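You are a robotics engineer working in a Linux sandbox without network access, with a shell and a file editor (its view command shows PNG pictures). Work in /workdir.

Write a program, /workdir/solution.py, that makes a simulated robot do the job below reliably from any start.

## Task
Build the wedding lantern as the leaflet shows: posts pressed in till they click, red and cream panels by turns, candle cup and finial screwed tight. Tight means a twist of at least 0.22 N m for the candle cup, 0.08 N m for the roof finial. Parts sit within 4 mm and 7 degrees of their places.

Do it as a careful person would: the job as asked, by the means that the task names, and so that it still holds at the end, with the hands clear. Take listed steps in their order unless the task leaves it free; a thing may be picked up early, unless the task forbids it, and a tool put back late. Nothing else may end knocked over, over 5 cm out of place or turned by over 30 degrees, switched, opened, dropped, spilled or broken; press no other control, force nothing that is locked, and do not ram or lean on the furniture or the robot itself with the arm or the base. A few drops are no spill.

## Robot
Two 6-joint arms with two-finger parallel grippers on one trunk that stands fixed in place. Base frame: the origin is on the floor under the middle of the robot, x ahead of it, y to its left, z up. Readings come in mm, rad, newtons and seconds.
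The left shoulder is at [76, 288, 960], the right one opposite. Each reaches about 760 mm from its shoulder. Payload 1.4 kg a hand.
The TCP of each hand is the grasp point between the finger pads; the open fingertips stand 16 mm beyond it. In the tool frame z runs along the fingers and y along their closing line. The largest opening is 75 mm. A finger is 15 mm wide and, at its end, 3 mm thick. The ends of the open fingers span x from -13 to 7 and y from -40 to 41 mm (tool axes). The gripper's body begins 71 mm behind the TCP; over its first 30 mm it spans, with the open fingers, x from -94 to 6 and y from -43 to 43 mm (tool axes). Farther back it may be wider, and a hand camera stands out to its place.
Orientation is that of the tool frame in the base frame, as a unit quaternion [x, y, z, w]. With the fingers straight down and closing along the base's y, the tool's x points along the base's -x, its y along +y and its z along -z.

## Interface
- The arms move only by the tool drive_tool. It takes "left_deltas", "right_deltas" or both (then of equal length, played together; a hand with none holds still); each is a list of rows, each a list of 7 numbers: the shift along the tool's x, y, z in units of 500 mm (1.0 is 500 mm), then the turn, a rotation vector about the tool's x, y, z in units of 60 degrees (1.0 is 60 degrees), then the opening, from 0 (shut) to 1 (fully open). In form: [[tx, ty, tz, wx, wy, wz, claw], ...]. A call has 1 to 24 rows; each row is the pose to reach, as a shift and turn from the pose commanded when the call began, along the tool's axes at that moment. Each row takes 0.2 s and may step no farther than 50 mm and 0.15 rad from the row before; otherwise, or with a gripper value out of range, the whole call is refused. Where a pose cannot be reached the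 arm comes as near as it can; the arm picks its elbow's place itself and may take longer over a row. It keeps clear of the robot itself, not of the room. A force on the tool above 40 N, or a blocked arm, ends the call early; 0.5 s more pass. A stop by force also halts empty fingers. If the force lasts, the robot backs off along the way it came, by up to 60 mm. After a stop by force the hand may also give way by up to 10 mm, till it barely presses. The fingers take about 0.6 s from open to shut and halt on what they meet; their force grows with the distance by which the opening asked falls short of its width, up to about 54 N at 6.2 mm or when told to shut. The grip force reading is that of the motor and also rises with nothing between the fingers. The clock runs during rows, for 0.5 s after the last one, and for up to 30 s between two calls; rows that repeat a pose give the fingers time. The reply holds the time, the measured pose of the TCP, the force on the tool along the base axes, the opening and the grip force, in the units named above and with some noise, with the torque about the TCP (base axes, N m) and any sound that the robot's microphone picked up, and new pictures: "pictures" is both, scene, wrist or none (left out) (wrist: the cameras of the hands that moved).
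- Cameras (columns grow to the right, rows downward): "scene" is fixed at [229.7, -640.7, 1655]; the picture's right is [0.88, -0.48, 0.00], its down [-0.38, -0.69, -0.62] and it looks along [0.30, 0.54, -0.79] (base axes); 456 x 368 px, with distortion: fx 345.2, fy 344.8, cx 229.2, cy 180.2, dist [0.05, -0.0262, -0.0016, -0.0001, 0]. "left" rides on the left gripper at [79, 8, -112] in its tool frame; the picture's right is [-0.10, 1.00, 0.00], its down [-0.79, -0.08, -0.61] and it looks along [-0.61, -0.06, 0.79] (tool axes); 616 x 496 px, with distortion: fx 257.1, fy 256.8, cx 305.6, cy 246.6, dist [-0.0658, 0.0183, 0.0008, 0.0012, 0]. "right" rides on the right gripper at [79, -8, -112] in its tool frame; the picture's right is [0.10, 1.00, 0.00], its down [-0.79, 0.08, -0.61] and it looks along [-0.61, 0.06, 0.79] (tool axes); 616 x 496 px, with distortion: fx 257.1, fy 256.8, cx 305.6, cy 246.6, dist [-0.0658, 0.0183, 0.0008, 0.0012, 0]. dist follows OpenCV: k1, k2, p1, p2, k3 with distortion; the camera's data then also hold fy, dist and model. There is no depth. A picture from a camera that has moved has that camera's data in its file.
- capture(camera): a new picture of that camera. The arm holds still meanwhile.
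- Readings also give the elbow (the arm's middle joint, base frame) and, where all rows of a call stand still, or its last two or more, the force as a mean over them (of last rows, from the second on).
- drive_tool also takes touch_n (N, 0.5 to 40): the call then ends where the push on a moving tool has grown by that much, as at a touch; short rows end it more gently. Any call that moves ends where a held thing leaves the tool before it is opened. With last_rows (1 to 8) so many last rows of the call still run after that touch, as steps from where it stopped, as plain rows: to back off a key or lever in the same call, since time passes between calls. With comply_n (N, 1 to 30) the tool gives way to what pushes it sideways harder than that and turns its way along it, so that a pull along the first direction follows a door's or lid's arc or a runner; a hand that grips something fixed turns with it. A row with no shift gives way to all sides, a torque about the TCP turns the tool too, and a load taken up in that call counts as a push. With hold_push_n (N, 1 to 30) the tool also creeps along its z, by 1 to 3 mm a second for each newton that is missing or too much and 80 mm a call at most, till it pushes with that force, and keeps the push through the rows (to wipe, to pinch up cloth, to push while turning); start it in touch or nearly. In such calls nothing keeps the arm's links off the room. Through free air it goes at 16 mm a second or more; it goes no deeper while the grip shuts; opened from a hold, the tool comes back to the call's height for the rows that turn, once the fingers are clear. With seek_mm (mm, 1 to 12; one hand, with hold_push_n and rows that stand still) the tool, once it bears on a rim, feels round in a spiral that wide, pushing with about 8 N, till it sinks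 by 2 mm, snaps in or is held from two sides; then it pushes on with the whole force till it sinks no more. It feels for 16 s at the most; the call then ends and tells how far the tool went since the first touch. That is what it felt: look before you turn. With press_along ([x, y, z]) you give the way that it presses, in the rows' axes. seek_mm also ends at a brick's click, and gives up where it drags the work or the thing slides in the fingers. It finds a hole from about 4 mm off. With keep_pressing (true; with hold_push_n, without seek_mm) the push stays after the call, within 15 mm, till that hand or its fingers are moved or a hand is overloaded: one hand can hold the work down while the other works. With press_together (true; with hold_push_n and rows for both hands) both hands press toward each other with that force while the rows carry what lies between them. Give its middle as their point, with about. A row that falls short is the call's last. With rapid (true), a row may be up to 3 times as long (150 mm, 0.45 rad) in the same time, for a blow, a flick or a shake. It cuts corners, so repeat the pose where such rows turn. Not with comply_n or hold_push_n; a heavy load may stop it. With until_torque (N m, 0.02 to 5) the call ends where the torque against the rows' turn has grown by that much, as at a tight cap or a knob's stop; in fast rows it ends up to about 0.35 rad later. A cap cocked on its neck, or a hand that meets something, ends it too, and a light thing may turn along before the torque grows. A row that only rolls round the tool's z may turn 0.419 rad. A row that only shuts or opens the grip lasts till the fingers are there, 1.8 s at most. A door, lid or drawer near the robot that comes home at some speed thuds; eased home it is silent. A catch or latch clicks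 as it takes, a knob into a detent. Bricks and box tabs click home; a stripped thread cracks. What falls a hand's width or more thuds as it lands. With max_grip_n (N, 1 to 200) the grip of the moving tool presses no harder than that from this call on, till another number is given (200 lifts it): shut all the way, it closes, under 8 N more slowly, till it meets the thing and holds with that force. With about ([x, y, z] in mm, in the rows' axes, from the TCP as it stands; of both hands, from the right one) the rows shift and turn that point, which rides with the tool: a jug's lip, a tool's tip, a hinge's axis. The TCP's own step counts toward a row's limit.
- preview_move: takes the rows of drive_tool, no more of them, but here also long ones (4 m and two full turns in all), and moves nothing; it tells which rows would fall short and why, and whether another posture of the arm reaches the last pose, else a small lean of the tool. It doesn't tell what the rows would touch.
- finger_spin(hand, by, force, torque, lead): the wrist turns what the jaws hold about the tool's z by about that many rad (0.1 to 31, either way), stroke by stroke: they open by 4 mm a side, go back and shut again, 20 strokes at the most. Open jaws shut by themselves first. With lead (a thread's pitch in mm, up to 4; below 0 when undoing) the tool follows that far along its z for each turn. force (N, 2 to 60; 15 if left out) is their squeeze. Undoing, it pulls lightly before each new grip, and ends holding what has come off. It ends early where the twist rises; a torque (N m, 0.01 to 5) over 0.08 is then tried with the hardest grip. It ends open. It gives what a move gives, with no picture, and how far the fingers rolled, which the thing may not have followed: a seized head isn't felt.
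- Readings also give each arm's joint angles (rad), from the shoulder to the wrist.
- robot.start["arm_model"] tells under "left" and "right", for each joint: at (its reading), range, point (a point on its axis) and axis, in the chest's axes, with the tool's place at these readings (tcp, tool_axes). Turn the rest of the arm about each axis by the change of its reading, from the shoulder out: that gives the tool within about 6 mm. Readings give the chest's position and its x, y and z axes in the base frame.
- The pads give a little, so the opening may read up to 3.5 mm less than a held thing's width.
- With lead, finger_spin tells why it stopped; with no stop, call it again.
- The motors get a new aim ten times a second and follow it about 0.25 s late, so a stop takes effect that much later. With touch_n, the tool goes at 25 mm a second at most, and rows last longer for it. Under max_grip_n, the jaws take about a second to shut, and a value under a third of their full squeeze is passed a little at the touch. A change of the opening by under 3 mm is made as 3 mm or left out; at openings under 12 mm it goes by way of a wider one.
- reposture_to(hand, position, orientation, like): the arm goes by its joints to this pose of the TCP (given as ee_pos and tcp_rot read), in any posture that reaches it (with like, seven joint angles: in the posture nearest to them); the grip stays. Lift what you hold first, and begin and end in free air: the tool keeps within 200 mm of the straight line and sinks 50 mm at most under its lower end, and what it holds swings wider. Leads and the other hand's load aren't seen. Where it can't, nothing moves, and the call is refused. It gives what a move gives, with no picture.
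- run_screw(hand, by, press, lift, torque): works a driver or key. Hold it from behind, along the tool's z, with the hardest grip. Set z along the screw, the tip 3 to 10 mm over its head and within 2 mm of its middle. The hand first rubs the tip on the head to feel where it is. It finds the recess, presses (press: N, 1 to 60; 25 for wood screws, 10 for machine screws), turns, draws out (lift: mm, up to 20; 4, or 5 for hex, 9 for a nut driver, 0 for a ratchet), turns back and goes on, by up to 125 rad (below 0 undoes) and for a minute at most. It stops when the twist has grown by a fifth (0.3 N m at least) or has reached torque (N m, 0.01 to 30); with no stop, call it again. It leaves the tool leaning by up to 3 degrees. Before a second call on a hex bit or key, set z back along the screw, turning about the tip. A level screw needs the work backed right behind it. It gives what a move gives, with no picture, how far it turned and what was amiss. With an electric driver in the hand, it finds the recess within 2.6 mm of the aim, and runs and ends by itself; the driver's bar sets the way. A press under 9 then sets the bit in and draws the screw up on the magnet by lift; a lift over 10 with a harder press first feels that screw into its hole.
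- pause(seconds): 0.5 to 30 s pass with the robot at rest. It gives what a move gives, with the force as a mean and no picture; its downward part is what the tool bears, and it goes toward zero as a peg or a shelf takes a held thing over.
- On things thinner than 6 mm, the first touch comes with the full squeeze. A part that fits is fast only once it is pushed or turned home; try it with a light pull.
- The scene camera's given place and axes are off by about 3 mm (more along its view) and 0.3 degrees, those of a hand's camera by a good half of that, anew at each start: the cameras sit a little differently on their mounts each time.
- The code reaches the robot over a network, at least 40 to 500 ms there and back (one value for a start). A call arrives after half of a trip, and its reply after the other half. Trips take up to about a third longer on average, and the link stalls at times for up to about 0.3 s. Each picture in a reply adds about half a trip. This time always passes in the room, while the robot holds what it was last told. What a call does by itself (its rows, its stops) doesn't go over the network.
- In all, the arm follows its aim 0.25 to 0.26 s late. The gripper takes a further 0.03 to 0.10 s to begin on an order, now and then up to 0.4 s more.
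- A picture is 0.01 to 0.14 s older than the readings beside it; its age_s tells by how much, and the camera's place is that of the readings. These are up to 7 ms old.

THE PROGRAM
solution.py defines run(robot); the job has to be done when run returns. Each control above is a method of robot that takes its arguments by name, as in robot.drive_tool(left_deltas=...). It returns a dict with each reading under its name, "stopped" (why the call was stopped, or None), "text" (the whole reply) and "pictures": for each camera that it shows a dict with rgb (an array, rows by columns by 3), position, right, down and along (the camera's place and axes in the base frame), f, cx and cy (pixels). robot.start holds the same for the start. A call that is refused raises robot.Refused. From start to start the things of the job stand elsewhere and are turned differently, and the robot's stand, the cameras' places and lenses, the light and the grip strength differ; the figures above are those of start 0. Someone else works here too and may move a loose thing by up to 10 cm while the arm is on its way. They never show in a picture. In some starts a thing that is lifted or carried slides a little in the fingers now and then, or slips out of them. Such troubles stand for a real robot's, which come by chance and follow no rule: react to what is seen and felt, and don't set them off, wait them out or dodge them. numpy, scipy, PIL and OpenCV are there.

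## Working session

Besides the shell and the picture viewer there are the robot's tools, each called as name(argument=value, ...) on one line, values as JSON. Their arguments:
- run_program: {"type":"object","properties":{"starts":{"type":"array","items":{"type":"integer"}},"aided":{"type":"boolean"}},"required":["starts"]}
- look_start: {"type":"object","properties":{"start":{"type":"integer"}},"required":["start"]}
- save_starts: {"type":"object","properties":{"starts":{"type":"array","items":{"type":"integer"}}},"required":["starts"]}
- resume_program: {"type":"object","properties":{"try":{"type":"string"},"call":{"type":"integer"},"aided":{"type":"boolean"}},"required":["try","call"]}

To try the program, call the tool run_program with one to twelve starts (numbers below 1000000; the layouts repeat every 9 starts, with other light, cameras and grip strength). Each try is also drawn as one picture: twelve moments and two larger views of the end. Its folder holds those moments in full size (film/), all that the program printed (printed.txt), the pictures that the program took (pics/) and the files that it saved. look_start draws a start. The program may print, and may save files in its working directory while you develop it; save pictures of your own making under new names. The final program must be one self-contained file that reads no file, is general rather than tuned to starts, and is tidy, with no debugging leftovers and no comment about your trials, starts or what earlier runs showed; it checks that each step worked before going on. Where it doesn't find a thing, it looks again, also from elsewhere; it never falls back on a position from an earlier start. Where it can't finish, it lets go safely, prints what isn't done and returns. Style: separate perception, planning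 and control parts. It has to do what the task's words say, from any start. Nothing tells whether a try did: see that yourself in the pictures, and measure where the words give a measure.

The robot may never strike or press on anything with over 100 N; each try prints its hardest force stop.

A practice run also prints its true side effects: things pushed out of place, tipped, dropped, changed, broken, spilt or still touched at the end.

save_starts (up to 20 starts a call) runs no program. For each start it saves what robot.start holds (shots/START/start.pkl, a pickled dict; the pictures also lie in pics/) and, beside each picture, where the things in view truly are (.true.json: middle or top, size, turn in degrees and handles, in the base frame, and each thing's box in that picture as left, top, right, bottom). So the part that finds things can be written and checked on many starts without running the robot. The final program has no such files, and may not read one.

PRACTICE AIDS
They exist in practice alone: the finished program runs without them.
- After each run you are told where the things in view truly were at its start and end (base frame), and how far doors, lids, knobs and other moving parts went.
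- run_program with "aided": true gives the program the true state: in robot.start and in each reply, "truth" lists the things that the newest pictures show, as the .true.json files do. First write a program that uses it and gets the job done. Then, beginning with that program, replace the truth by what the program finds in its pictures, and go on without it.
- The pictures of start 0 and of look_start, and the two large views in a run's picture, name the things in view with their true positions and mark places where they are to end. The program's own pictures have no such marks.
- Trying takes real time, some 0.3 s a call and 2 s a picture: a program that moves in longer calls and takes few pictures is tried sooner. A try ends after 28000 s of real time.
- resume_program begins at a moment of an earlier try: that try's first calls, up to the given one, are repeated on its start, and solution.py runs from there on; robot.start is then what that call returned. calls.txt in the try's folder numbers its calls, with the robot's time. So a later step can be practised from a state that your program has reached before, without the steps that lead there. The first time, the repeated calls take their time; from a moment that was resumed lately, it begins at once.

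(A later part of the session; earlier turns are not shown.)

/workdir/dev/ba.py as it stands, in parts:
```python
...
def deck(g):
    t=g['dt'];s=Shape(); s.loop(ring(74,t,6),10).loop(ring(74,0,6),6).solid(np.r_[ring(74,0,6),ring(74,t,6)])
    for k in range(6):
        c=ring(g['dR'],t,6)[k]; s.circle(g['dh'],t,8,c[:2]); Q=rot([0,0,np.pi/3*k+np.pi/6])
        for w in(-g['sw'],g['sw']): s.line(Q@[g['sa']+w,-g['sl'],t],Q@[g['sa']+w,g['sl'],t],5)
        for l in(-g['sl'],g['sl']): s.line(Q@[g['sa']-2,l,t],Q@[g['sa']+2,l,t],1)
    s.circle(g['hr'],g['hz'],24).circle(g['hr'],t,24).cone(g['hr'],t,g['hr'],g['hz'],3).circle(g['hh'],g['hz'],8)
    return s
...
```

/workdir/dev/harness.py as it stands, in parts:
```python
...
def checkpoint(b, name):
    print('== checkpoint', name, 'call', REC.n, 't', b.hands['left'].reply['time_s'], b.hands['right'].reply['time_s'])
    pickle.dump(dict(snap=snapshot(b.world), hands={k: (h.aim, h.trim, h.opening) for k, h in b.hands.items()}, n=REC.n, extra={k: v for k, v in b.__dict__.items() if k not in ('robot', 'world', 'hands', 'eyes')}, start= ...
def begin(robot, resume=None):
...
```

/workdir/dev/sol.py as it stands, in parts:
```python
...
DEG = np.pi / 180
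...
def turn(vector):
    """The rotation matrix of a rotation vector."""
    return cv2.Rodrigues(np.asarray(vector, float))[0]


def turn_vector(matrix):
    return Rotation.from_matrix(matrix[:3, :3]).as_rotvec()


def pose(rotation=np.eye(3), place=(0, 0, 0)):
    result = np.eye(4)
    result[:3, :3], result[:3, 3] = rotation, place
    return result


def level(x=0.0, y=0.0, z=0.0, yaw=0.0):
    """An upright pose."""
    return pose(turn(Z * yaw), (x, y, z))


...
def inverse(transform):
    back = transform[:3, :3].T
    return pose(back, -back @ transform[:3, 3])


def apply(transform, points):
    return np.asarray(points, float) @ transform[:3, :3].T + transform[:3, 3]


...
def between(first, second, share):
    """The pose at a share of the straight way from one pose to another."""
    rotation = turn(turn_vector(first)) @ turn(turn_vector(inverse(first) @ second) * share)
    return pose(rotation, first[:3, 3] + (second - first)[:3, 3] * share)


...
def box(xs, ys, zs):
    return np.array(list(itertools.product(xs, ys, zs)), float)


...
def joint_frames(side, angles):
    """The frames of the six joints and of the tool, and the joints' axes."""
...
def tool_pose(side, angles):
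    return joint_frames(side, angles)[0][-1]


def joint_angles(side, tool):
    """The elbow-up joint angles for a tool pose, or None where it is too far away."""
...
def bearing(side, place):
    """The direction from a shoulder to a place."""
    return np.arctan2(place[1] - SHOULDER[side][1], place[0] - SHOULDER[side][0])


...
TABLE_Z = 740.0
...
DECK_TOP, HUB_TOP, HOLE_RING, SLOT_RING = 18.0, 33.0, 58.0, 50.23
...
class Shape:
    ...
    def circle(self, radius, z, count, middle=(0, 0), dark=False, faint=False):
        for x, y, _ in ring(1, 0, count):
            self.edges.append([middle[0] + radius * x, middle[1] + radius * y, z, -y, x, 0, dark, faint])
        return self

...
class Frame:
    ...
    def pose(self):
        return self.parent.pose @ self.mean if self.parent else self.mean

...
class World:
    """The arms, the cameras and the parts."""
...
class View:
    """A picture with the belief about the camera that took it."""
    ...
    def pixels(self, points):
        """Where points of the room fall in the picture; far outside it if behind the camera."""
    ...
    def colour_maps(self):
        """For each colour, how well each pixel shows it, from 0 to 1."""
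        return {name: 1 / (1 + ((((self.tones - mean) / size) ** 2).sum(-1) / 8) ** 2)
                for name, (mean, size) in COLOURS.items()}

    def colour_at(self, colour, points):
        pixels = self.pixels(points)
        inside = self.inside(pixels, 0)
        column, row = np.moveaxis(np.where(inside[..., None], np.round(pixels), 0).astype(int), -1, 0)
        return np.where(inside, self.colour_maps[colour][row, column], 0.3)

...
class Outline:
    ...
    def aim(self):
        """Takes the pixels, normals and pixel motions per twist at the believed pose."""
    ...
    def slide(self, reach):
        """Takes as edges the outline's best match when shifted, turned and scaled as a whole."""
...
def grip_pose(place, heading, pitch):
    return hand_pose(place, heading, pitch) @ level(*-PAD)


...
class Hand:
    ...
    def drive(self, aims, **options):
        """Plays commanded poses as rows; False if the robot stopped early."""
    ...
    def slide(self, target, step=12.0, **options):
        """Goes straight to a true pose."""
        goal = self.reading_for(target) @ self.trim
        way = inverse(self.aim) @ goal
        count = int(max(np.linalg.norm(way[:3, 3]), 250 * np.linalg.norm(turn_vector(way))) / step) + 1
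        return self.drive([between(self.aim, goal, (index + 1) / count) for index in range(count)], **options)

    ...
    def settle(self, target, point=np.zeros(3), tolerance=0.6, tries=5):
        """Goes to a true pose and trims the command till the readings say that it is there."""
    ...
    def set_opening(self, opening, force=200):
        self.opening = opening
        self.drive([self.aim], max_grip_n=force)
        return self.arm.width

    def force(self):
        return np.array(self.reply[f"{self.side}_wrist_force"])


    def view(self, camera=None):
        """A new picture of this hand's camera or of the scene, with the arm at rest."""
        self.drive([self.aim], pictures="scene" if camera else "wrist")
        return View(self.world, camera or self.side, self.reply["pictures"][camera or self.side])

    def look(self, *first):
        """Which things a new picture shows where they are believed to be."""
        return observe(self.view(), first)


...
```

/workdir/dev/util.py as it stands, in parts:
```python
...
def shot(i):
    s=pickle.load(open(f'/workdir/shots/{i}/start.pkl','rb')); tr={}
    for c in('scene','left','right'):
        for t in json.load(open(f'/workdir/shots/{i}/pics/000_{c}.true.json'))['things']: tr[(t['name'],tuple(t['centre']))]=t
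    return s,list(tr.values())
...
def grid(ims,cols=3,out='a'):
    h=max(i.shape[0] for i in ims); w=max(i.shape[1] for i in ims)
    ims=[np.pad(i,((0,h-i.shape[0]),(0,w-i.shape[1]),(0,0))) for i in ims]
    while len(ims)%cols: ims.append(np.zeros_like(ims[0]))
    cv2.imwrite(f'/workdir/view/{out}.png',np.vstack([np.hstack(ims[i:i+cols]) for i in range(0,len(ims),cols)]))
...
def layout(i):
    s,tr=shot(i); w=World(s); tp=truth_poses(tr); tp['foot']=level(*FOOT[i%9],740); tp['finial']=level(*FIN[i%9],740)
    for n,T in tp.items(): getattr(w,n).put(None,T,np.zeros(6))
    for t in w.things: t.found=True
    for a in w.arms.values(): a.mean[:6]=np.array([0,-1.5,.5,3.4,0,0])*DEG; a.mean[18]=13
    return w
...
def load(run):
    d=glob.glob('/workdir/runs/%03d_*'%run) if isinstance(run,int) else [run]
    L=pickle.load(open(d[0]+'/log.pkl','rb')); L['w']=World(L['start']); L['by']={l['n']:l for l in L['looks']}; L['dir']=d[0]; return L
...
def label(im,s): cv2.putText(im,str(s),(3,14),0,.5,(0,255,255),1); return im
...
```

```bash
cd /workdir && cat dev/harness.py dev/x.py dev/build.py dev/ed.py dev/util.py dev/show.py
```

```text
# ---------------------------------------------------------------- development harness
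import pickle, time, os, glob, traceback, re as _re
np.set_printoptions(precision=1, suppress=True, linewidth=200)
class Rec:
    def __init__(s, robot): s.r = robot; s.start = robot.start; s.Refused = robot.Refused; s.n = 0; s.calls = []; s.truth = {}; s.verbose = False
    def __getattr__(s, k):
        f = getattr(s.r, k)
        def g(**a):
            r = f(**a); s.n += 1; s.last = r
            s.calls.append((k, a, {x: y for x, y in r.items() if x != 'pictures'}))
            extra = [l for l in r['text'].split('\n') if not _re.match(r'(time_s|left_|right_|chest|left joints|right joints)', l)]
            if (extra and k != 'capture') or r['stopped']: print('   #%d' % s.n, k, r['stopped'], extra)
            return r
        return g
LOOKS = []
def snapshot(w):
    fr = w.belief.frames
    return dict(P=w.belief.covariance.astype(np.float64).copy(), means=w.belief.means(), parents=[fr.index(f.parent) if f.parent else None for f in fr],
                found=[t.found for t in w.things], arms={k: (a.reading, a.angles, a.width) for k, a in w.arms.items()})
def restore(w, s):
    fr = w.belief.frames
    if len(s['P']) != len(w.belief.covariance):
        keep = np.concatenate([f.slots[:len(m)] if m.ndim == 1 else f.slots for f, m in zip(fr, s['means'])]); w.belief.covariance[np.ix_(keep, keep)] = s['P']
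        w.belief.restore([np.r_[m, f.mean[len(m):]] if m.ndim == 1 else m for f, m in zip(fr, s['means'])])
    else: w.belief.covariance = s['P'].copy(); w.belief.restore(s['means'])
    for f, p in zip(fr, s['parents']): f.parent = None if p is None else fr[p]
    for t, f in zip(w.things, s['found']): t.found = f
    for k, a in w.arms.items(): a.reading, a.angles, a.width = s['arms'][k]; a.motor = a.angles[0]; a.cached = None, None
def rel(T): return '[%.1f %.1f %.1f | %.1f %.1f %.1f]' % (*T[:3, 3], *(turn_vector(T) / DEG))
_observe, _view = observe, Hand.view
def _v(self, camera=None):
    v = _view(self, camera); name = v.name; r = REC.last; v.n = REC.n
    LOOKS.append(dict(n=REC.n, name=name, pic=r['pictures'][name], snap=snapshot(self.world), truth=r.get('truth'))); return v
Hand.view = _v
def observe(view, first=()):
    t0 = time.process_time(); before = {t: inverse(view.camera.pose) @ t.pose for t in first}
    seen = _observe(view, first); o = ''
    for t in first:
        ol = Outline(view, t)
        if len(ol): ol.search(2)
        d = (inverse(view.camera.pose) @ t.pose - before[t])[:3, 3]
        o += ' %s %s n%d a%.2f d%s' % (t.name, seen.get(t), len(ol), ol.agreement() if len(ol) else 0, view.camera.pose[:3, :3] @ d)
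    print('  look #%d %s%s seen %d missed %s %.1fs' % (getattr(view, 'n', 0), view.name, o, sum(x is True for x in seen.values()), [t.name for t, x in seen.items() if x is False], time.process_time() - t0))
    if LOOKS and LOOKS[-1]['n'] == getattr(view, 'n', 0): LOOKS[-1]['first'] = [t.name for t in first]; LOOKS[-1]['after'] = view.world.belief.means()
    return seen
def checkpoint(b, name):
    print('== checkpoint', name, 'call', REC.n, 't', b.hands['left'].reply['time_s'], b.hands['right'].reply['time_s'])
    pickle.dump(dict(snap=snapshot(b.world), hands={k: (h.aim, h.trim, h.opening) for k, h in b.hands.items()}, n=REC.n, extra={k: v for k, v in b.__dict__.items() if k not in ('robot', 'world', 'hands', 'eyes')}, start=START), open('cp_%s.pkl' % name, 'wb'))
def begin(robot, resume=None):
    global REC, START
    REC = Rec(robot); START = robot.start; LOOKS.clear()
    if resume:
        c = pickle.load(open(glob.glob('/workdir/runs/%03d_*/cp_%s.pkl' % resume)[0], 'rb')); START = REC.start = c['start']; REC.n = c['n']; REC.last = robot.start
    b = Builder(REC)
    if resume:
        restore(b.world, c['snap']); b.__dict__.update(c['extra'])
        for k, h in b.hands.items(): h.aim, h.trim, h.opening = c['hands'][k]
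    return b
def finish():
    for l in LOOKS: l['snap']['P'] = l['snap']['P'].astype(np.float32)
    pickle.dump(dict(start=START, looks=LOOKS, calls=REC.calls), open('log.pkl', 'wb'))
def run(robot):
    try: script(robot)
    except Exception: print(traceback.format_exc())
    finish()
def script(robot):
    b = begin(robot, (9, 'screw')); w = b.world; h = b.hands['right']
    cs = lambda: w.deck.pose @ level(0, 0, HUB_TOP)
    B = bearing('right', w.deck.place); up = 2.7
    def tl(a, dz=0): return grip_pose(w.cup.place * [1, 1, 0] + Z * (cs()[2, 3] + up + 21 + dz), B + a * DEG, 30 * DEG)
    w.cup.attach(w.deck); a0 = 30
    for k in range(10):
        h.drive([h.reading_for(tl(a, -1)) @ h.trim for a in range(a0 - 7, -45, -7)]); print('M', h.reply['right_moment'], h.force())
        h.set_opening(52); a0 = 40
        h.drive([h.reading_for(tl(a)) @ h.trim for a in range(-37, 41, 7)])
        w.cup.loosen(spread(.1, 0, .1, .4)); w.deck.loosen(spread(0, 1, .2, 0)); h.look(w.deck, w.cup); up = (inverse(cs()) @ w.cup.pose)[2, 3]; print(k, 'up %.2f yaw %.2f' % (up, yaw_of(w.deck.pose) / DEG))
        h.settle(tl(40), tolerance=1, tries=2); h.set_opening(0)
        if up < 0.5: break
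    checkpoint(b, 'near')
    for k in range(4):
        for a in range(30, -45, -10):
            h.slide(tl(a)); h.drive([h.aim] * 3); lag = turn_vector(h.arm.reading @ inverse(h.aim)) / DEG
            print(a, 'M', h.reply['right_moment'], 'F', h.force(), 'lag', lag, 'q', (h.arm.angles - joint_angles('right', h.aim)) / DEG)
        h.set_opening(52)
        h.drive([h.reading_for(tl(a)) @ h.trim for a in range(-37, 41, 7)])
        w.cup.loosen(spread(.1, 0, .1, .4)); w.deck.loosen(spread(0, 20, 1, 0)); h.look(w.deck, w.cup); up = (inverse(cs()) @ w.cup.pose)[2, 3]; print(k, 'up %.2f yaw %.2f' % (up, yaw_of(w.deck.pose) / DEG), [(t['centre'], t['yaw']) for t in h.reply['truth'] if t['name'] in ('lantern deck', 'candle cup')])
        h.settle(tl(40), tolerance=1, tries=2); h.set_opening(0)
import glob,sys,os
def source(): return ''.join(open(f).read() for f in sorted(glob.glob('/workdir/src/*.py'))).rstrip()+'\n'
if __name__=='__main__':
    s=source(); open('/workdir/dev/sol.py','w').write(s)
    if len(sys.argv)>1:
        if sys.argv[1]!='final': s+=''.join('\n\n'+open('/workdir/dev/'+f+'.py').read() for f in sys.argv[1:])
        open('/workdir/solution.py','w').write(s)
class F:
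    def __init__(s,k):
        import glob; s.p=glob.glob(f'/workdir/src/{k}*.py')[0]; s.s=open(s.p).read()
    def rep(s,a,b):
        assert s.s.count(a)==1,(s.s.count(a),a); s.s=s.s.replace(a,b); return s
    def cut(s,a,b,new):
        assert s.s.count(a)==1,(s.s.count(a),a); i=s.s.index(a); j=s.s.index(b,i+len(a)) if b else len(s.s); s.s=s.s[:i]+new+s.s[j:]; return s
    def __enter__(s): return s
    def __exit__(s,e,*a):
        if e is None: open(s.p,'w').write(s.s)
from sol import *
import sol,pickle,json,time
np.set_printoptions(precision=2, suppress=True, linewidth=200)
def shot(i):
    s=pickle.load(open(f'/workdir/shots/{i}/start.pkl','rb')); tr={}
    for c in('scene','left','right'):
        for t in json.load(open(f'/workdir/shots/{i}/pics/000_{c}.true.json'))['things']: tr[(t['name'],tuple(t['centre']))]=t
    return s,list(tr.values())
NAMES={'lantern deck':'deck','lantern roof':'roof','lantern crown':'crown','candle cup':'cup','battery candle':'candle'}
def truth_poses(tr):
    o={NAMES[t['name']]:level(*t['centre'][:2],740,t['yaw']*DEG) for t in tr if t['name'] in NAMES}
    P=[t for t in tr if t['name']=='wedding panel']
    if len(P)==3: o['rack']=level(*np.mean([t['centre'][:2] for t in P],0),740,P[0]['yaw']*DEG)@level(81,27)
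    return o
def overlay(v,things=None,scale=2,crop=None,gamma=.8):
    im=(255*(np.clip(v.rgb[...,::-1],0,255)/255.)**gamma).astype(np.uint8); im=cv2.resize(im,None,fx=scale,fy=scale,interpolation=cv2.INTER_CUBIC); al=[]
    for t in things or v.world.known():
        o=Outline(v,t)
        if not len(o): continue
        o.search(2); ok=((np.abs(o.misses())<.8)&(o.strengths>3.5)).any(1); al.append(o.pixels)
        for p,k in zip(o.pixels,ok): cv2.circle(im,tuple(np.round(((p+.5)*scale-.5)*16).astype(int).tolist()),14,(0,255,0) if k else (255,0,255),-1,cv2.LINE_AA,4)
    if crop is not None and al:
        al=np.vstack(al); a=np.maximum((al.min(0)-crop)*scale,0).astype(int); b=((al.max(0)+crop)*scale).astype(int); im=im[a[1]:b[1],a[0]:b[0]]
    return im if v.name=='scene' else im[::-1,::-1].copy()
def grid(ims,cols=3,out='a'):
    h=max(i.shape[0] for i in ims); w=max(i.shape[1] for i in ims)
    ims=[np.pad(i,((0,h-i.shape[0]),(0,w-i.shape[1]),(0,0))) for i in ims]
    while len(ims)%cols: ims.append(np.zeros_like(ims[0]))
    cv2.imwrite(f'/workdir/view/{out}.png',np.vstack([np.hstack(ims[i:i+cols]) for i in range(0,len(ims),cols)]))
FOOT=[(599,-68),(618,-72),(567,-82),(572,-97),(569,-97),(606,-150),(603,-55),(585,-45),(583,10)]
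FIN=[(506,-158),(492,-100),(423,-119),(506,-190),(440,-129),(483,-169),(550,-177),(438,-85),(560,-101)]
def layout(i):
    s,tr=shot(i); w=World(s); tp=truth_poses(tr); tp['foot']=level(*FOOT[i%9],740); tp['finial']=level(*FIN[i%9],740)
    for n,T in tp.items(): getattr(w,n).put(None,T,np.zeros(6))
    for t in w.things: t.found=True
    for a in w.arms.values(): a.mean[:6]=np.array([0,-1.5,.5,3.4,0,0])*DEG; a.mean[18]=13
    return w
def hp(side,T):
    y=T[:3,1]; h=np.arctan2(-y[0],y[1]); return 'h%+.0f p%.0f'%(wrap(h-bearing(side,T[:3,3]))/DEG, np.arctan2(T[:3,2]@[np.cos(h),np.sin(h),0],-T[2,2])/DEG)
import glob
_h=open('/workdir/dev/harness.py').read(); exec(_h[_h.index('def snapshot'):_h.index('_observe, _view')])
def load(run):
    d=glob.glob('/workdir/runs/%03d_*'%run) if isinstance(run,int) else [run]
    L=pickle.load(open(d[0]+'/log.pkl','rb')); L['w']=World(L['start']); L['by']={l['n']:l for l in L['looks']}; L['dir']=d[0]; return L
def at(L,n,redo=True):
    l=L['by'][n]; w=L['w']; restore(w,l['snap']); w.belief.covariance=w.belief.covariance.astype(float); v=View(w,l['name'],l['pic'])
    v.first=[t for nm in l.get('first',[]) for t in w.things if t.name==nm]
    if redo: v.seen=observe(v,v.first)
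    elif 'after' in l: w.belief.restore(l['after'])
    return v
def label(im,s): cv2.putText(im,str(s),(3,14),0,.5,(0,255,255),1); return im
def rect(v,T,w,z0,z1,s=8,step=5,g=.6):
    e=apply(inverse(T),v.camera.place); d=unit(np.r_[-e[:2],0]); e=np.cross(d,Z)
    a=np.arange(-w,w,1/s); z=np.arange(z1,z0,-1/s); P=apply(T,a[None,:,None]*e+z[:,None,None]*Z)
    im=cv2.remap(v.rgb,v.pixels(P).astype(np.float32),None,cv2.INTER_CUBIC)[...,::-1]; im=(255*(np.clip(im,0,255)/255.)**g).astype(np.uint8).copy()
    for k in range(int(np.ceil(z0/step)*step),int(z1),step):
        y=int((z1-k)*s); cv2.line(im,(0,y),(10,y),(0,255,255)); cv2.putText(im,str(k),(12,y+4),0,.35,(0,0,255))
    for k in range(-int(w/step)*step,int(w),step):
        x=int((k+w)*s); cv2.line(im,(x,im.shape[0]-10),(x,im.shape[0]),(0,255,255)); cv2.line(im,(x,0),(x,8),(0,255,255))
    return im
from util import *
import argparse
a=argparse.ArgumentParser(); a.add_argument('run',type=int); a.add_argument('n',nargs='+',type=int); a.add_argument('-c',type=int,default=2); a.add_argument('-s',type=float,default=1.25); a.add_argument('-k',type=int,nargs=4); a.add_argument('-r',action='store_true'); a.add_argument('-p',action='store_true'); a.add_argument('-z'); a.add_argument('-w',type=int,default=100); a.add_argument('-g',type=float,default=.8)
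a=a.parse_args(); L=load(a.run); ims=[]
for n in a.n:
    v=at(L,n,a.r)
    if a.r: print(n,{t.name:s for t,s in v.seen.items() if s is not None})
    if a.p: Outline.__len__=lambda s:0
    im=overlay(v,scale=a.s,gamma=a.g); k=a.k
    if a.z:
        nm,_,z=a.z.partition('@'); t=[t for t in v.world.things if t.name.startswith(nm)][0]; c=v.pixels(apply(t.pose,t.shape.middle if not z else Z*float(z)))
        if v.name!='scene': c=np.array([615,495])-c
        k=np.maximum([c[0]-a.w,c[1]-a.w,c[0]+a.w,c[1]+a.w],0)
    if k is not None: x0,y0,x1,y1=(np.array(k)*a.s).astype(int); im=im[y0:y1,x0:x1].copy()
    ims.append(label(im,n))
grid(ims,a.c)
```

```bash
cd /workdir && head -c 7000 runs/010_start0/printed.txt; ls runs/010_start0 start0 start0/pics
```

```text
M [-0.24, 0.36, 0.09] [-6.5 -3.8  1.2]
  look #171 right deck True n198 a0.82 d[ 7.8 -3.5  1.9] candle cup True n91 a0.95 d[ 6.1 -3.5  1.9] seen 5 missed [] 0.3s
0 up 2.72 yaw 27.86
M [-0.06, 0.2, 0.1] [-7.2 -6.5  0.6]
  look #178 right deck True n199 a0.92 d[ 5.2 -2.6  1.3] candle cup True n100 a0.98 d[ 4.5 -2.4  1.1] seen 5 missed [] 0.3s
1 up 2.50 yaw 27.91
M [0.01, -0.02, 0.1] [-7.1 -5.7  0.2]
  look #184 right deck True n199 a0.93 d[ 5.  -2.8  1.1] candle cup True n100 a0.98 d[ 4.5 -2.7  0.9] seen 5 missed [] 0.2s
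2 up 2.24 yaw 27.96
M [0.04, 0.22, 0.1] [-2.4 -3.1 -0.6]
  look #190 right deck True n194 a0.94 d[ 4.4 -3.2  1.5] candle cup True n100 a0.93 d[ 3.9 -3.1  1.2] seen 5 missed [] 0.3s
3 up 1.94 yaw 27.95
M [-0.28, 0.34, 0.06] [-5.3 -4.   0.7]
  look #196 right deck True n198 a0.95 d[ 4.2 -2.3  1.2] candle cup True n100 a0.97 d[ 3.9 -2.2  0.9] seen 4 missed ['foot'] 0.3s
4 up 1.61 yaw 28.04
M [0.04, -0.08, 0.09] [-5.  -4.6 -0.9]
  look #203 right deck True n193 a0.97 d[ 3.1 -1.7  1.5] candle cup True n100 a0.93 d[ 2.8 -1.6  1.1] seen 5 missed [] 0.3s
5 up 1.24 yaw 28.09
M [-0.01, -0.18, 0.08] [-8.7 -5.   0.1]
  look #210 right deck True n191 a0.95 d[ 3.5 -1.9  1.4] candle cup True n100 a0.97 d[ 3.2 -1.9  1.2] seen 5 missed [] 0.2s
6 up 0.99 yaw 28.07
M [0.38, 0.03, 0.13] [-5.7 -7.2 -1. ]
  look #216 right deck True n193 a0.98 d[ 2.6 -0.9  1.3] candle cup True n100 a0.97 d[ 2.3 -0.9  0.9] seen 4 missed ['foot'] 0.2s
7 up 0.64 yaw 28.13
M [-0.14, 0.39, 0.16] [8.4 2.6 0.1]
  look #223 right deck True n196 a0.99 d[ 2.7 -1.4  0.4] candle cup True n100 a0.99 d[ 2.4 -1.3  0.1] seen 5 missed [] 0.2s
8 up 0.31 yaw 28.08
== checkpoint near call 225 t 0.0 318.4
30 M [0.0, 0.19, 0.33] F [5.7 2.  0. ] lag [-0.2  0.   1.8] q [ 0.1 -0.3  0.9 -0.1 -0.6 -1.6]
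20 M [-0.07, -0.08, 0.6] F [ 5.3  1.6 -0.1] lag [-0.5  0.1  3.5] q [ 0.   0.   0.3  0.6 -1.5 -3.2]
10 M [-0.09, -0.04, 0.53] F [-5.2 -1.8  0.5] lag [-0.9  0.7  3.5] q [ 0.1  0.2 -0.2  1.3 -1.5 -3.2]
0 M [0.04, 0.01, 0.6] F [3.7 0.5 1.5] lag [-0.8  0.6  3.8] q [ 0.2 -0.1  0.6  0.5 -1.6 -3.3]
-10 M [0.08, 0.11, 0.42] F [-2.8 -1.6 -0.4] lag [-0.2  1.   3. ] q [ 0.1 -0.   0.3  0.5 -1.7 -2.2]
-20 M [0.0, 0.17, 0.54] F [4.  2.6 0.3] lag [-0.1  0.9  3.6] q [ 0.  -0.3  0.8 -0.2 -2.2 -2.9]
-30 M [0.06, -0.02, 0.6] F [-5.9 -3.4  0.2] lag [-0.2  1.2  3.8] q [ 0.1 -0.7  1.4 -0.5 -2.2 -3.2]
-40 M [-0.01, 0.31, 0.48] F [-5.5 -1.9  0.6] lag [-0.3  1.4  3.6] q [ 0.  -0.7  1.1 -0.1 -2.  -3.2]
  look #244 right deck False n179 a0.25 d[-11.4   1.8  -0.9] candle cup True n98 a0.88 d[-10.7   1.7  -0.7] seen 1 missed ['deck', 'roof'] 0.2s
0 up 0.54 yaw 37.53 [([588.0, -62.0, 786.0], -124.0), ([588.0, -61.0, 817.0], -147.0)]
30 M [0.0, 0.0, 0.43] F [ 2.1 -0.7  1. ] lag [-1.6  2.2  2.2] q [ 0.1  0.2  0.2  2.9 -0.3 -2.3]
   #250 drive_tool stopped in row 4 (right hand): the held thing left the tool; the commanded pose is now the measured one ['stopped in row 4 (right hand): the held thing left the tool; the commanded pose is now the measured one']
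20 M [-0.02, 0.07, 0.0] F [ 0.3 -1.2 -0.1] lag [ 0.3 -0.5  0.1] q [-0.1 -0.   0.2 -0.7 -0.2 -0.2]
10 M [0.0, 0.04, 0.08] F [-11.1  -6.7   5. ] lag [-3.2  6.3  0.3] q [-0.2 -0.2 -0.1  7.5  0.2 -0.6]
0 M [0.03, 0.0, 0.05] F [-5.7 -2.6  9.6] lag [-3.2  6.4  0.7] q [-0.1 -0.6  0.6  7.2 -0.1 -0.8]
-10 M [0.01, 0.01, 0.06] F [-10.6  -4.7   6.5] lag [-3.6  6.6  0.9] q [ 0.1 -0.4  0.1  7.7 -0.  -0.9]
-20 M [-0.02, 0.02, 0.06] F [-10.8  -4.5   5.7] lag [-3.7  6.7  1.1] q [ 0.1 -0.4  0.3  7.6 -0.2 -1.1]
-30 M [-0.06, -0.01, 0.02] F [-4.1  1.   7.3] lag [-3.5  6.7  1.5] q [ 0.1 -0.7  1.1  6.8 -0.6 -1.4]
-40 M [-0.03, 0.04, -0.01] F [-8.8 -4.2  3. ] lag [-3.4  6.3  1.4] q [ 0.  -0.6  0.9  6.3 -0.4 -1.4]
  look #266 right deck False n186 a0.16 d[-7.8  8.   1. ] candle cup True n52 a0.96 d[-8.2  7.9  1.6] seen 3 missed ['deck', 'foot'] 0.3s
1 up 1.12 yaw 33.75 [([590.0, -61.0, 786.0], -123.0), ([590.0, -61.0, 817.0], -146.0)]
30 M [-0.02, -0.12, 0.57] F [4.8 2.2 2.1] lag [ 1.2 -1.9  4.3] q [ 0.2 -0.  -0.  -1.1 -2.5 -3.5]
20 M [-0.24, -0.31, 0.39] F [2.9 3.3 3.7] lag [ 1.1 -1.7  4. ] q [ 0.2 -0.1  0.2 -1.4 -2.4 -3.1]
10 M [-0.24, -0.33, 0.29] F [-5.4 -0.4  0.6] lag [ 0.7 -1.1  3.7] q [ 0.1  0.  -0.2 -0.7 -2.2 -2.8]
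0 M [-0.18, -0.03, 0.53] F [3.1 2.8 1.6] lag [ 0.3 -1.6  4.2] q [ 0.1 -0.1 -0.  -1.4 -2.1 -3.5]
-10 M [-0.09, 0.04, 0.66] F [3.1 0.9 2.1] lag [-0.1 -1.4  4.1] q [ 0.1 -0.1  0.2 -1.5 -1.8 -3.7]
-20 M [-0.14, 0.04, 0.56] F [-4.2 -2.7  0.4] lag [-0.2 -1.3  4. ] q [ 0.1 -0.2  0.2 -1.8 -1.6 -3.7]
-30 M [-0.2, 0.11, 0.54] F [-4.  -3.2 -0.1] lag [-0.3 -1.   3.7] q [ 0.1 -0.3  0.5 -1.9 -1.3 -3.6]
-40 M [-0.1, 0.14, 0.55] F [-2.5 -2.3  1.2] lag [-0.5 -0.5  3.7] q [ 0.1 -0.1 -0.3 -1.1 -1.2 -3.7]
  look #288 right deck False n191 a0.24 d[ 1.5 10.3 -0.3] candle cup True n97 a0.78 d[ 1.4 10.7 -0.4] seen 3 missed ['deck', 'foot'] 0.3s
2 up 1.00 yaw 10.81 [([593.0, -52.0, 786.0], -171.0), ([593.0, -52.0, 817.0], 157.0)]
30 M [0.04, 0.16, 0.26] F [-1.2 -1.6 -0.6] lag [ 1.2 -2.2  2.2] q [ 0.   0.3 -0.7 -1.6 -1.3 -1.8]
20 M [0.06, -0.02, 0.57] F [6.8 1.3 2.2] lag [ 0.5 -2.6  3.5] q [ 0.  -0.3  0.5 -2.2 -1.4 -3.2]
10 M [-0.08, 0.05, 0.62] F [3.7 0.1 1.4] lag [-0.3 -2.   4.4] q [ 0.   0.  -0.2 -1.1 -1.5 -4.3]
0 M [-0.14, 0.22, 0.66] F [ 2.3 -0.6  4.2] lag [-0.4 -1.2  3.9] q [-0.  -0.1 -0.1 -0.7 -1.4 -3.8]
-10 M [0.0, 0.11, 0.61] F [-5.7 -4.3  2.8] lag [-0.7 -0.5  3.9] q [ 0.1 -0.2 -0.1 -0.2 -1.4 -3.7]
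-20 M [-0.04, 0.02, 0.6] F [-6.1 -3.6  1.4] lag [-0.7  0.   4. ] q [-0.  -0.2 -0.1 -0.  -1.6 -3.8]
-30 M [-0.15, 0.19, 0.63] F [1.5 1.4 4.7] lag [-0.7  0.3  4.6] q [-0.  -0.5  0.5 -0.5 -1.8 -4.4]
-40 M [-0.01, 0.02, 0.56] F [-5.7 -3.4  2. ] lag [-0.8  0.   3.6] q [ 0.  -0.2 -0.4 -0.2 -0.9 -3.7]
  look #310 right deck True n189 a0.84 d[-8.9  9.4 -0.5] candle cup True n98 a0.97 d[-8.3  9.1 -1.1] seen 3 missed ['foot', 'candle'] 0.3s
3 up 0.35 yaw 13.95 [([580.0, -45.0, 786.0], 135.0), ([581.0, -45.0, 817.0], 99.0)]
runs/010_start0:
calls.txt
cp_near.pkl
film
film.png
log.pkl
pics
printed.txt
solution.py

start0:
pics

start0/pics:
000_left.json
000_left.png
000_right.json
000_right.png
000_scene.json
000_scene.png
```

View /workdir/start0/pics/000_scene.png

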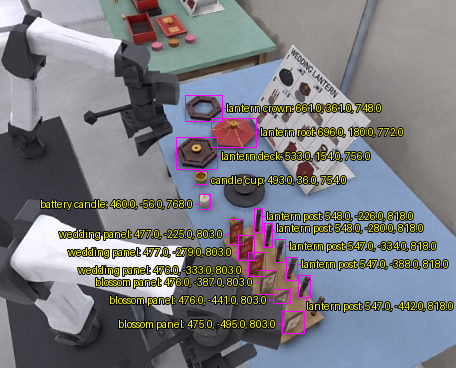

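```bash
cd /workdir/dev && python3 build.py && cat > t.py <<'E'
from util import *
rows={'left':[], 'right':[]}
for run in (10,):
    L=load(run); aim=None
    import pickle,glob
    c=pickle.load(open(glob.glob('/workdir/runs/009_*/cp_screw.pkl')[0],'rb')); aim=c['hands']['right'][0]
    for k,a,r in L['calls']:
        side='right'
        d=np.array(a['right_deltas'][-1]); aim=aim@pose(turn(d[3:6]*60*DEG),d[:3]*500)
        rd=pose(Rotation.from_quat(r['right_tcp_rot']).as_matrix(), r['right_ee_pos'])
        if r['stopped']: aim=rd; continue
        q=joint_angles(side,rd); lag=q-joint_angles(side,aim)
        fr,ax=joint_frames(side,q); F=np.array(r['right_wrist_force']); M=np.array(r['right_moment'])
        tau=ax@M+(np.cross(ax,(fr[-1][:3,3]-fr[:6,:3,3])/1000)@F)
        rows[side].append(np.r_[lag,tau])
R=np.array(rows['right'])
for j in range(6):
    p=np.polyfit(R[:,j],R[:,6+j],1); print(j,p,'rms lag',R[:,j].std()/DEG,'tau',R[:,6+j].std(),'res',(np.polyval(p,R[:,j])-R[:,6+j]).std())
print(L['calls'][5][2]['text'])
E
python3 t.py
```

```text
0 [291.63  -0.17] rms lag 0.1626607243989906 tau 1.010980542629712 res 0.5801760213637074
1 [23.27 -0.32] rms lag 0.3382726392684924 tau 1.3213392370996526 res 1.3141783795733923
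2 [2.64 0.03] rms lag 0.7013130492748669 tau 1.6460331644279709 res 1.645715183393726
3 [10.99  0.3 ] rms lag 2.5280838590889205 tau 1.4873133696388543 res 1.4060591202699115
4 [11.28  0.06] rms lag 1.3246804273782864 tau 0.3086989932484288 res 0.1653353075294095
5 [ 9.2  -0.01] rms lag 1.5836913894325808 tau 0.3077348462581261 res 0.17337408049553305
time_s: 232.6
left_ee_pos: [370.9, 353.3, 999.2]
left_tcp_rot: [-0.071, 0.991, 0.006, 0.116]
left_wrist_force: [1.4, 0.2, 0.7]
left_moment: [0.02, -0.01, 0.0]
left_width: 50.3
left_grasp_force: 0.1
left_joint angles: [-0.171, 0.12, 0.0, 1.607, 1.183, 1.562, -0.028]
left_elbow: [111.0, 309.0, 1222.1]
right_ee_pos: [604.9, -70.1, 842.9]
right_tcp_rot: [-0.515, 0.809, 0.124, 0.257]
right_wrist_force: [3.5, 1.8, -0.2]
right_moment: [0.01, 0.05, 0.0]
right_width: 52.2
right_grasp_force: 0.1
right_joint angles: [0.349, 1.131, 0.0, 0.682, 0.855, 1.225, -0.7]
right_elbow: [303.1, -211.0, 1073.0]
right joints allow a turn about the tool's z of: [0.524, -1.222]
chest position: [-0.0, -0.1, 959.9]
chest axes: [[1.0, 0.0, 0.0], [0.0, 1.0, 0.0], [0.0, 0.0, 1.0]]
```

```bash
cd /workdir/dev && cat > x.py <<'E'
def loaded(h, reading, force, point, K):
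    angles = joint_angles(h.side, reading); frames, axes = joint_frames(h.side, angles)
    torques = (np.cross(point - frames[:6, :3, 3], force) * axes).sum(1) / 1000
    return tool_pose(h.side, angles + torques / K), torques
def tr(h, *names): return [(t['name'], t['centre'], t['yaw']) for t in h.reply.get('truth', []) if any(n in t['name'] for n in names)]
def script(robot):
    b = begin(robot, (10, 'near')); w = b.world; h = b.hands['right']
    cs = lambda: w.deck.pose @ level(0, 0, HUB_TOP)
    B = bearing('right', w.deck.place); up = .3
    def tl(a, dz=0): return grip_pose(w.cup.place * [1, 1, 0] + Z * (cs()[2, 3] + up + 21 + dz), B + a * DEG, 30 * DEG)
    for a in range(36, -45, -4):
        h.slide(tl(a)); lag = turn_vector(h.arm.reading @ inverse(h.aim)) / DEG
        print(a, 'M', h.reply['right_moment'], 'F', h.force(), 'lag', lag, 'q', (h.arm.angles - joint_angles('right', h.aim)) / DEG)
        if lag[2] > 2.7: break
    h.set_opening(52); h.trim = np.eye(4); h.slide(tl(0)); h.look(w.deck, w.cup); h.settle(tl(0)); h.look(w.deck, w.cup); h.settle(tl(0)); h.set_opening(0); print(tr(h, 'deck'))
    K = np.array([200, 200, 200, 10, 10, 10.]); r0 = h.arm.reading; q0 = h.arm.angles
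    for f in (0, 5, 10, 15, 20, 25, 10, 0, -5, -8, 0):
        aim, tq = loaded(h, r0, -Z * f, r0[:3, 3], K)
        h.drive([between(h.aim, aim, s) for s in (.33, .66, 1, 1, 1)])
        print(f, 'tq', tq, 'F', h.force(), 'M', h.reply['right_moment'], 'lag', np.round((joint_angles('right', h.aim) - h.arm.angles) / DEG, 2).tolist(), 'moved', np.round((h.arm.angles - q0) / DEG, 2).tolist(), (h.arm.reading - r0)[:3, 3])
        if f in (15, 25, -8): h.look(w.deck, w.cup); print(tr(h, 'deck'))
    h.set_opening(52); h.look(w.deck, w.cup); print(tr(h, 'deck'))
    checkpoint(b, 'tight')
E
python3 build.py harness x
```

```text
(no output)
```

resume_program(try="010_start0", call=225, aided=true)

```text
start 0: the program ran to its end; ended at 358 s after 33 calls; force stops 0; side effects: none; picture: runs/011_start0/film.png
truly, at the start (base frame, mm): lantern deck middle [533.0, 154.0, 756.0], turned -98.0 degrees; battery candle middle [460.0, -56.0, 768.0], turned -119.0 degrees; wedding panel middle [477.0, -225.0, 803.0], turned -90.0 degrees; blossom panel middle [476.0, -387.0, 803.0], turned -90.0 degrees; wedding panel middle [477.0, -279.0, 803.0], turned -90.0 degrees; blossom panel middle [476.0, -441.0, 803.0], turned -90.0 degrees; wedding panel middle [476.0, -333.0, 803.0], turned -90.0 degrees; blossom panel middle [475.0, -495.0, 803.0], turned -90.0 degrees; lantern crown middle [661.0, 361.0, 748.0], turned -98.0 degrees; lantern roof middle [696.0, 180.0, 772.0], turned -96.0 degrees; candle cup middle [493.0, 36.0, 754.0], turned -108.0 degrees; lantern post middle [548.0, -226.0, 818.0], turned -90.0 degrees; lantern post middle [548.0, -280.0, 818.0], turned -90.0 degrees; lantern post middle [547.0, -334.0, 818.0], turned -90.0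 degrees; lantern post middle [547.0, -388.0, 818.0], turned -90.0 degrees; lantern post middle [547.0, -442.0, 818.0], turned -90.0 degrees
truly, at the end (base frame, mm): lantern deck middle [600.0, -67.0, 786.0], turned -93.0 degrees; battery candle middle [460.0, -56.0, 768.0], turned -119.0 degrees; wedding panel middle [477.0, -225.0, 803.0], turned -90.0 degrees; blossom panel middle [476.0, -387.0, 803.0], turned -90.0 degrees; wedding panel middle [477.0, -279.0, 803.0], turned -90.0 degrees; blossom panel middle [476.0, -441.0, 803.0], turned -90.0 degrees; wedding panel middle [476.0, -333.0, 803.0], turned -90.0 degrees; blossom panel middle [475.0, -495.0, 803.0], turned -90.0 degrees; lantern crown middle [661.0, 361.0, 748.0], turned -98.0 degrees; lantern roof middle [696.0, 180.0, 772.0], turned -96.0 degrees; candle cup middle [600.0, -67.0, 817.0], turned -108.0 degrees; lantern post middle [548.0, -226.0, 818.0], turned -90.0 degrees; lantern post middle [548.0, -280.0, 818.0], turned -90.0 degrees; lantern post middle [547.0, -334.0, 818.0], turned -90.0 degrees; lantern post middle [547.0, -388.0, 818.0], turned -90.0 degrees; lantern post middle [547.0, -442.0, 818.0], turned -90.0 degrees
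5, 0.66, 2.51, 0.25, 0.18] moved [-0.04, 0.31, -0.17, 0.2, -0.25, -0.17] [-0.7 -0.1 -2.4]
10 tq [ 0.   5.7  3.4  0.9 -0.   0. ] F [ 1.8  0.  15.3] M [0.09, -0.05, 0.12] lag [0.03, 1.35, 0.55, 5.3, 0.36, 0.23] moved [-0.03, 0.27, 0.43, 0.12, -0.36, -0.22] [-3.  -0.7 -5.4]
15 tq [ 0.   8.5  5.2  1.4 -0.   0. ] F [ 1.3  1.  21.4] M [-0.06, -0.03, 0.13] lag [0.02, 2.04, 0.51, 8.08, 0.38, 0.3] moved [-0.02, 0.39, 0.97, 0.05, -0.38, -0.3] [-5.4 -1.6 -9.7]
  look #247 right deck False n182 a0.18 d[2.  2.6 2.3] candle cup True n87 a0.58 d[1.8 2.4 2.3] seen 1 missed ['deck', 'foot', 'roof'] 0.2s
[('lantern deck', [600.0, -67.0, 786.0], -93.0)]
20 tq [ 0.  11.3  6.9  1.9 -0.   0. ] F [ 4.   1.  26.8] M [-0.04, 0.02, 0.11] lag [-0.08, 2.39, 0.73, 10.88, 0.28, 0.45] moved [0.08, 0.85, 1.24, -0.05, -0.29, -0.44] [ -7.4  -1.9 -15.6]
25 tq [ 0.  14.1  8.6  2.4 -0.   0. ] F [ 3.8  1.4 32.6] M [-0.01, -0.17, 0.06] lag [0.07, 3.2, 0.43, 14.18, 0.54, 0.64] moved [-0.07, 0.85, 2.03, -0.63, -0.55, -0.63] [ -8.4  -3.3 -19.3]
  look #250 right deck False n179 a0.19 d[0. 0. 0.] candle cup False n89 a0.46 d[0. 0. 0.] seen 0 missed ['deck', 'candle cup', 'foot', 'roof'] 0.2s
[('lantern deck', [600.0, -67.0, 786.0], -93.0)]
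10 tq [ 0.   5.7  3.4  0.9 -0.   0. ] F [-3.4 -1.9 12.8] M [0.18, -0.14, 0.21] lag [-0.05, 1.17, 0.86, 5.04, 0.39, 0.74] moved [0.05, 0.45, 0.12, 0.37, -0.4, -0.74] [-3.2 -0.2 -5.8]
0 tq [0. 0. 0. 0. 0. 0.] F [3.6 1.7 0.9] M [-0.14, -0.01, 0.13] lag [-0.02, 0.22, -0.54, 0.47, 0.31, 0.76] moved [0.02, -0.22, 0.54, -0.47, -0.31, -0.76] [-0.4  0.4 -0.3]
-5 tq [ 0.  -2.8 -1.7 -0.5  0.  -0. ] F [ 5.6  2.1 -5.9] M [-0.05, -0.04, 0.09] lag [0.03, -0.16, -1.46, -1.67, 0.24, 0.86] moved [-0.03, -0.65, 0.97, -1.04, -0.24, -0.86] [1.  0.1 2.3]
-8 tq [ 0.  -4.5 -2.8 -0.8  0.  -0. ] F [ -6.6  -2.3 -14.5] M [0.1, -0.24, 0.06] lag [0.05, -0.96, -0.75, -4.23, 0.26, 0.72] moved [-0.05, -0.33, -0.04, -0.1, -0.25, -0.73] [1.3 0.2 3.7]
  look #255 right deck True n195 a0.91 d[-1.5  0.5  1.6] candle cup True n83 a0.94 d[-1.5  0.6  1.6] seen 4 missed [] 0.2s
[('lantern deck', [600.0, -67.0, 786.0], -93.0)]
0 tq [0. 0. 0. 0. 0. 0.] F [5.5 2.6 2.5] M [-0.04, -0.03, 0.07] lag [-0.02, 0.31, -0.78, 0.72, 0.29, 0.76] moved [0.02, -0.31, 0.78, -0.72, -0.29, -0.76] [-0.3  0.4 -0.4]
  look #258 right deck True n196 a0.94 d[-2.6  0.4 -3.6] candle cup True n100 a0.93 d[-2.3  0.6 -3.6] seen 4 missed [] 0.2s
[('lantern deck', [600.0, -67.0, 786.0], -93.0)]
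== checkpoint tight call 258 t 0.0 357.4
```

```bash
cd /workdir && head -n 22 runs/011_start0/printed.txt; cd dev; python3 show.py 11 247 250 255 -c 3 -s 1 -k 120 60 520 496
```

```text
36 M [0.0, 0.35, 0.3] F [10.4  3.4  1. ] lag [-0.2 -0.2  1.2] q [ 0.1 -0.3  0.6 -0.2 -0.3 -1.1]
32 M [0.06, 0.49, 0.39] F [11.4  3.3 -0.3] lag [-0.2 -0.2  1.8] q [ 0.1 -0.2  0.5  0.1 -0.6 -1.6]
28 M [-0.15, 0.14, 0.43] F [8.6 1.8 0.9] lag [-0.2 -0.1  2.4] q [-0.  -0.1  0.4  0.3 -1.  -2.3]
24 M [-0.16, 0.03, 0.49] F [4.7 0.4 0.3] lag [-0.4  0.   3.3] q [-0.   0.   0.3  0.5 -1.4 -3.1]
  look #232 right deck True n197 a0.95 d[-4.9  3.3 -1.9] candle cup True n100 a0.88 d[-4.6  3.4 -2. ] seen 4 missed [] 0.3s
  look #237 right deck True n195 a0.97 d[-1.5  2.6 -0.5] candle cup True n100 a0.90 d[-1.5  2.6 -0.5] seen 4 missed [] 0.2s
[('lantern deck', [600.0, -67.0, 786.0], -93.0)]
0 tq [0. 0. 0. 0. 0. 0.] F [3.5 2.1 1.5] M [-0.06, -0.05, 0.03] lag [-0.03, 0.25, -0.54, 0.53, 0.04, -0.05] moved [0.03, -0.25, 0.54, -0.53, -0.04, 0.05] [-0.1  0.5  0.1]
5 tq [ 0.   2.8  1.7  0.5 -0.   0. ] F [1.8 0.  7.7] M [0.2, -0.08, 0.1] lag [0.04, 0.5, 0.66, 2.51, 0.25, 0.18] moved [-0.04, 0.31, -0.17, 0.2, -0.25, -0.17] [-0.7 -0.1 -2.4]
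10 tq [ 0.   5.7  3.4  0.9 -0.   0. ] F [ 1.8  0.  15.3] M [0.09, -0.05, 0.12] lag [0.03, 1.35, 0.55, 5.3, 0.36, 0.23] moved [-0.03, 0.27, 0.43, 0.12, -0.36, -0.22] [-3.  -0.7 -5.4]
15 tq [ 0.   8.5  5.2  1.4 -0.   0. ] F [ 1.3  1.  21.4] M [-0.06, -0.03, 0.13] lag [0.02, 2.04, 0.51, 8.08, 0.38, 0.3] moved [-0.02, 0.39, 0.97, 0.05, -0.38, -0.3] [-5.4 -1.6 -9.7]
  look #247 right deck False n182 a0.18 d[2.  2.6 2.3] candle cup True n87 a0.58 d[1.8 2.4 2.3] seen 1 missed ['deck', 'foot', 'roof'] 0.2s
[('lantern deck', [600.0, -67.0, 786.0], -93.0)]
20 tq [ 0.  11.3  6.9  1.9 -0.   0. ] F [ 4.   1.  26.8] M [-0.04, 0.02, 0.11] lag [-0.08, 2.39, 0.73, 10.88, 0.28, 0.45] moved [0.08, 0.85, 1.24, -0.05, -0.29, -0.44] [ -7.4  -1.9 -15.6]
25 tq [ 0.  14.1  8.6  2.4 -0.   0. ] F [ 3.8  1.4 32.6] M [-0.01, -0.17, 0.06] lag [0.07, 3.2, 0.43, 14.18, 0.54, 0.64] moved [-0.07, 0.85, 2.03, -0.63, -0.55, -0.63] [ -8.4  -3.3 -19.3]
  look #250 right deck False n179 a0.19 d[0. 0. 0.] candle cup False n89 a0.46 d[0. 0. 0.] seen 0 missed ['deck', 'candle cup', 'foot', 'roof'] 0.2s
[('lantern deck', [600.0, -67.0, 786.0], -93.0)]
10 tq [ 0.   5.7  3.4  0.9 -0.   0. ] F [-3.4 -1.9 12.8] M [0.18, -0.14, 0.21] lag [-0.05, 1.17, 0.86, 5.04, 0.39, 0.74] moved [0.05, 0.45, 0.12, 0.37, -0.4, -0.74] [-3.2 -0.2 -5.8]
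0 tq [0. 0. 0. 0. 0. 0.] F [3.6 1.7 0.9] M [-0.14, -0.01, 0.13] lag [-0.02, 0.22, -0.54, 0.47, 0.31, 0.76] moved [0.02, -0.22, 0.54, -0.47, -0.31, -0.76] [-0.4  0.4 -0.3]
-5 tq [ 0.  -2.8 -1.7 -0.5  0.  -0. ] F [ 5.6  2.1 -5.9] M [-0.05, -0.04, 0.09] lag [0.03, -0.16, -1.46, -1.67, 0.24, 0.86] moved [-0.03, -0.65, 0.97, -1.04, -0.24, -0.86] [1.  0.1 2.3]
-8 tq [ 0.  -4.5 -2.8 -0.8  0.  -0. ] F [ -6.6  -2.3 -14.5] M [0.1, -0.24, 0.06] lag [0.05, -0.96, -0.75, -4.23, 0.26, 0.72] moved [-0.05, -0.33, -0.04, -0.1, -0.25, -0.73] [1.3 0.2 3.7]
  look #255 right deck True n195 a0.91 d[-1.5  0.5  1.6] candle cup True n83 a0.94 d[-1.5  0.6  1.6] seen 4 missed [] 0.2s
```

View /workdir/view/a.png

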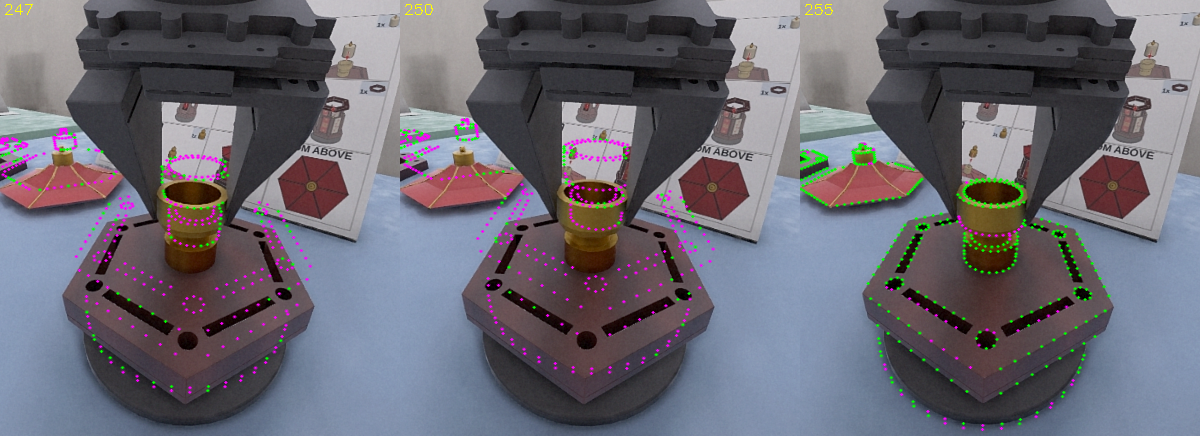

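```bash
cd /workdir/dev && cat > t.py <<'E'
from util import *
def table_outline(view):
    mask = cv2.morphologyEx((view.colour_maps["table"] > 0.5).astype(np.uint8), cv2.MORPH_OPEN, np.ones((3, 3)))
    places = box(np.arange(250, 1000, 5), np.arange(-700, 700, 5), [TABLE_Z])
    bare = (view.colour_at("table", places) > 0.5).reshape(150, 280).astype(np.uint8)
    bare = cv2.morphologyEx(bare, cv2.MORPH_OPEN, np.ones((3, 3)))
    n, labels, stats, _ = cv2.connectedComponentsWithStats(bare)
    keep = labels == 1+stats[1:,4].argmax()
    return places[keep.ravel(), :2], bare, keep
ims=[]
for i in range(9):
    s,tr=shot(i); w=layout(i); v=View(World(s),'scene',s['pictures']['scene'])
    P,bare,keep=table_outline(v); H=ConvexHull(P)
    pl=box(np.arange(1000,250,-2), np.arange(700,-700,-2), [TABLE_Z]).reshape(375,700,3)
    im=cv2.remap(v.rgb,v.pixels(pl).astype(np.float32),None,cv2.INTER_LINEAR)[...,::-1].astype(np.uint8).copy()
    px=lambda p:(int((700-p[1])/2),int((1000-p[0])/2))
    cv2.polylines(im,[np.array([px(p) for p in P[H.vertices]])],True,(0,255,255))
    cv2.circle(im,px((60,-300)),250,(0,0,255)); cv2.circle(im,px((60,300)),310,(255,0,0))
    for t in w.loose:
        c=cv2.convexHull(np.array([px(p) for p in apply(t.pose,t.shape.cloud)])); cv2.polylines(im,[c],True,(0,255,0))
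    ims.append(label(im[30:350,90:650].copy(),i))
grid(ims,3)
E
python3 t.py
```

```text
(no output)
```

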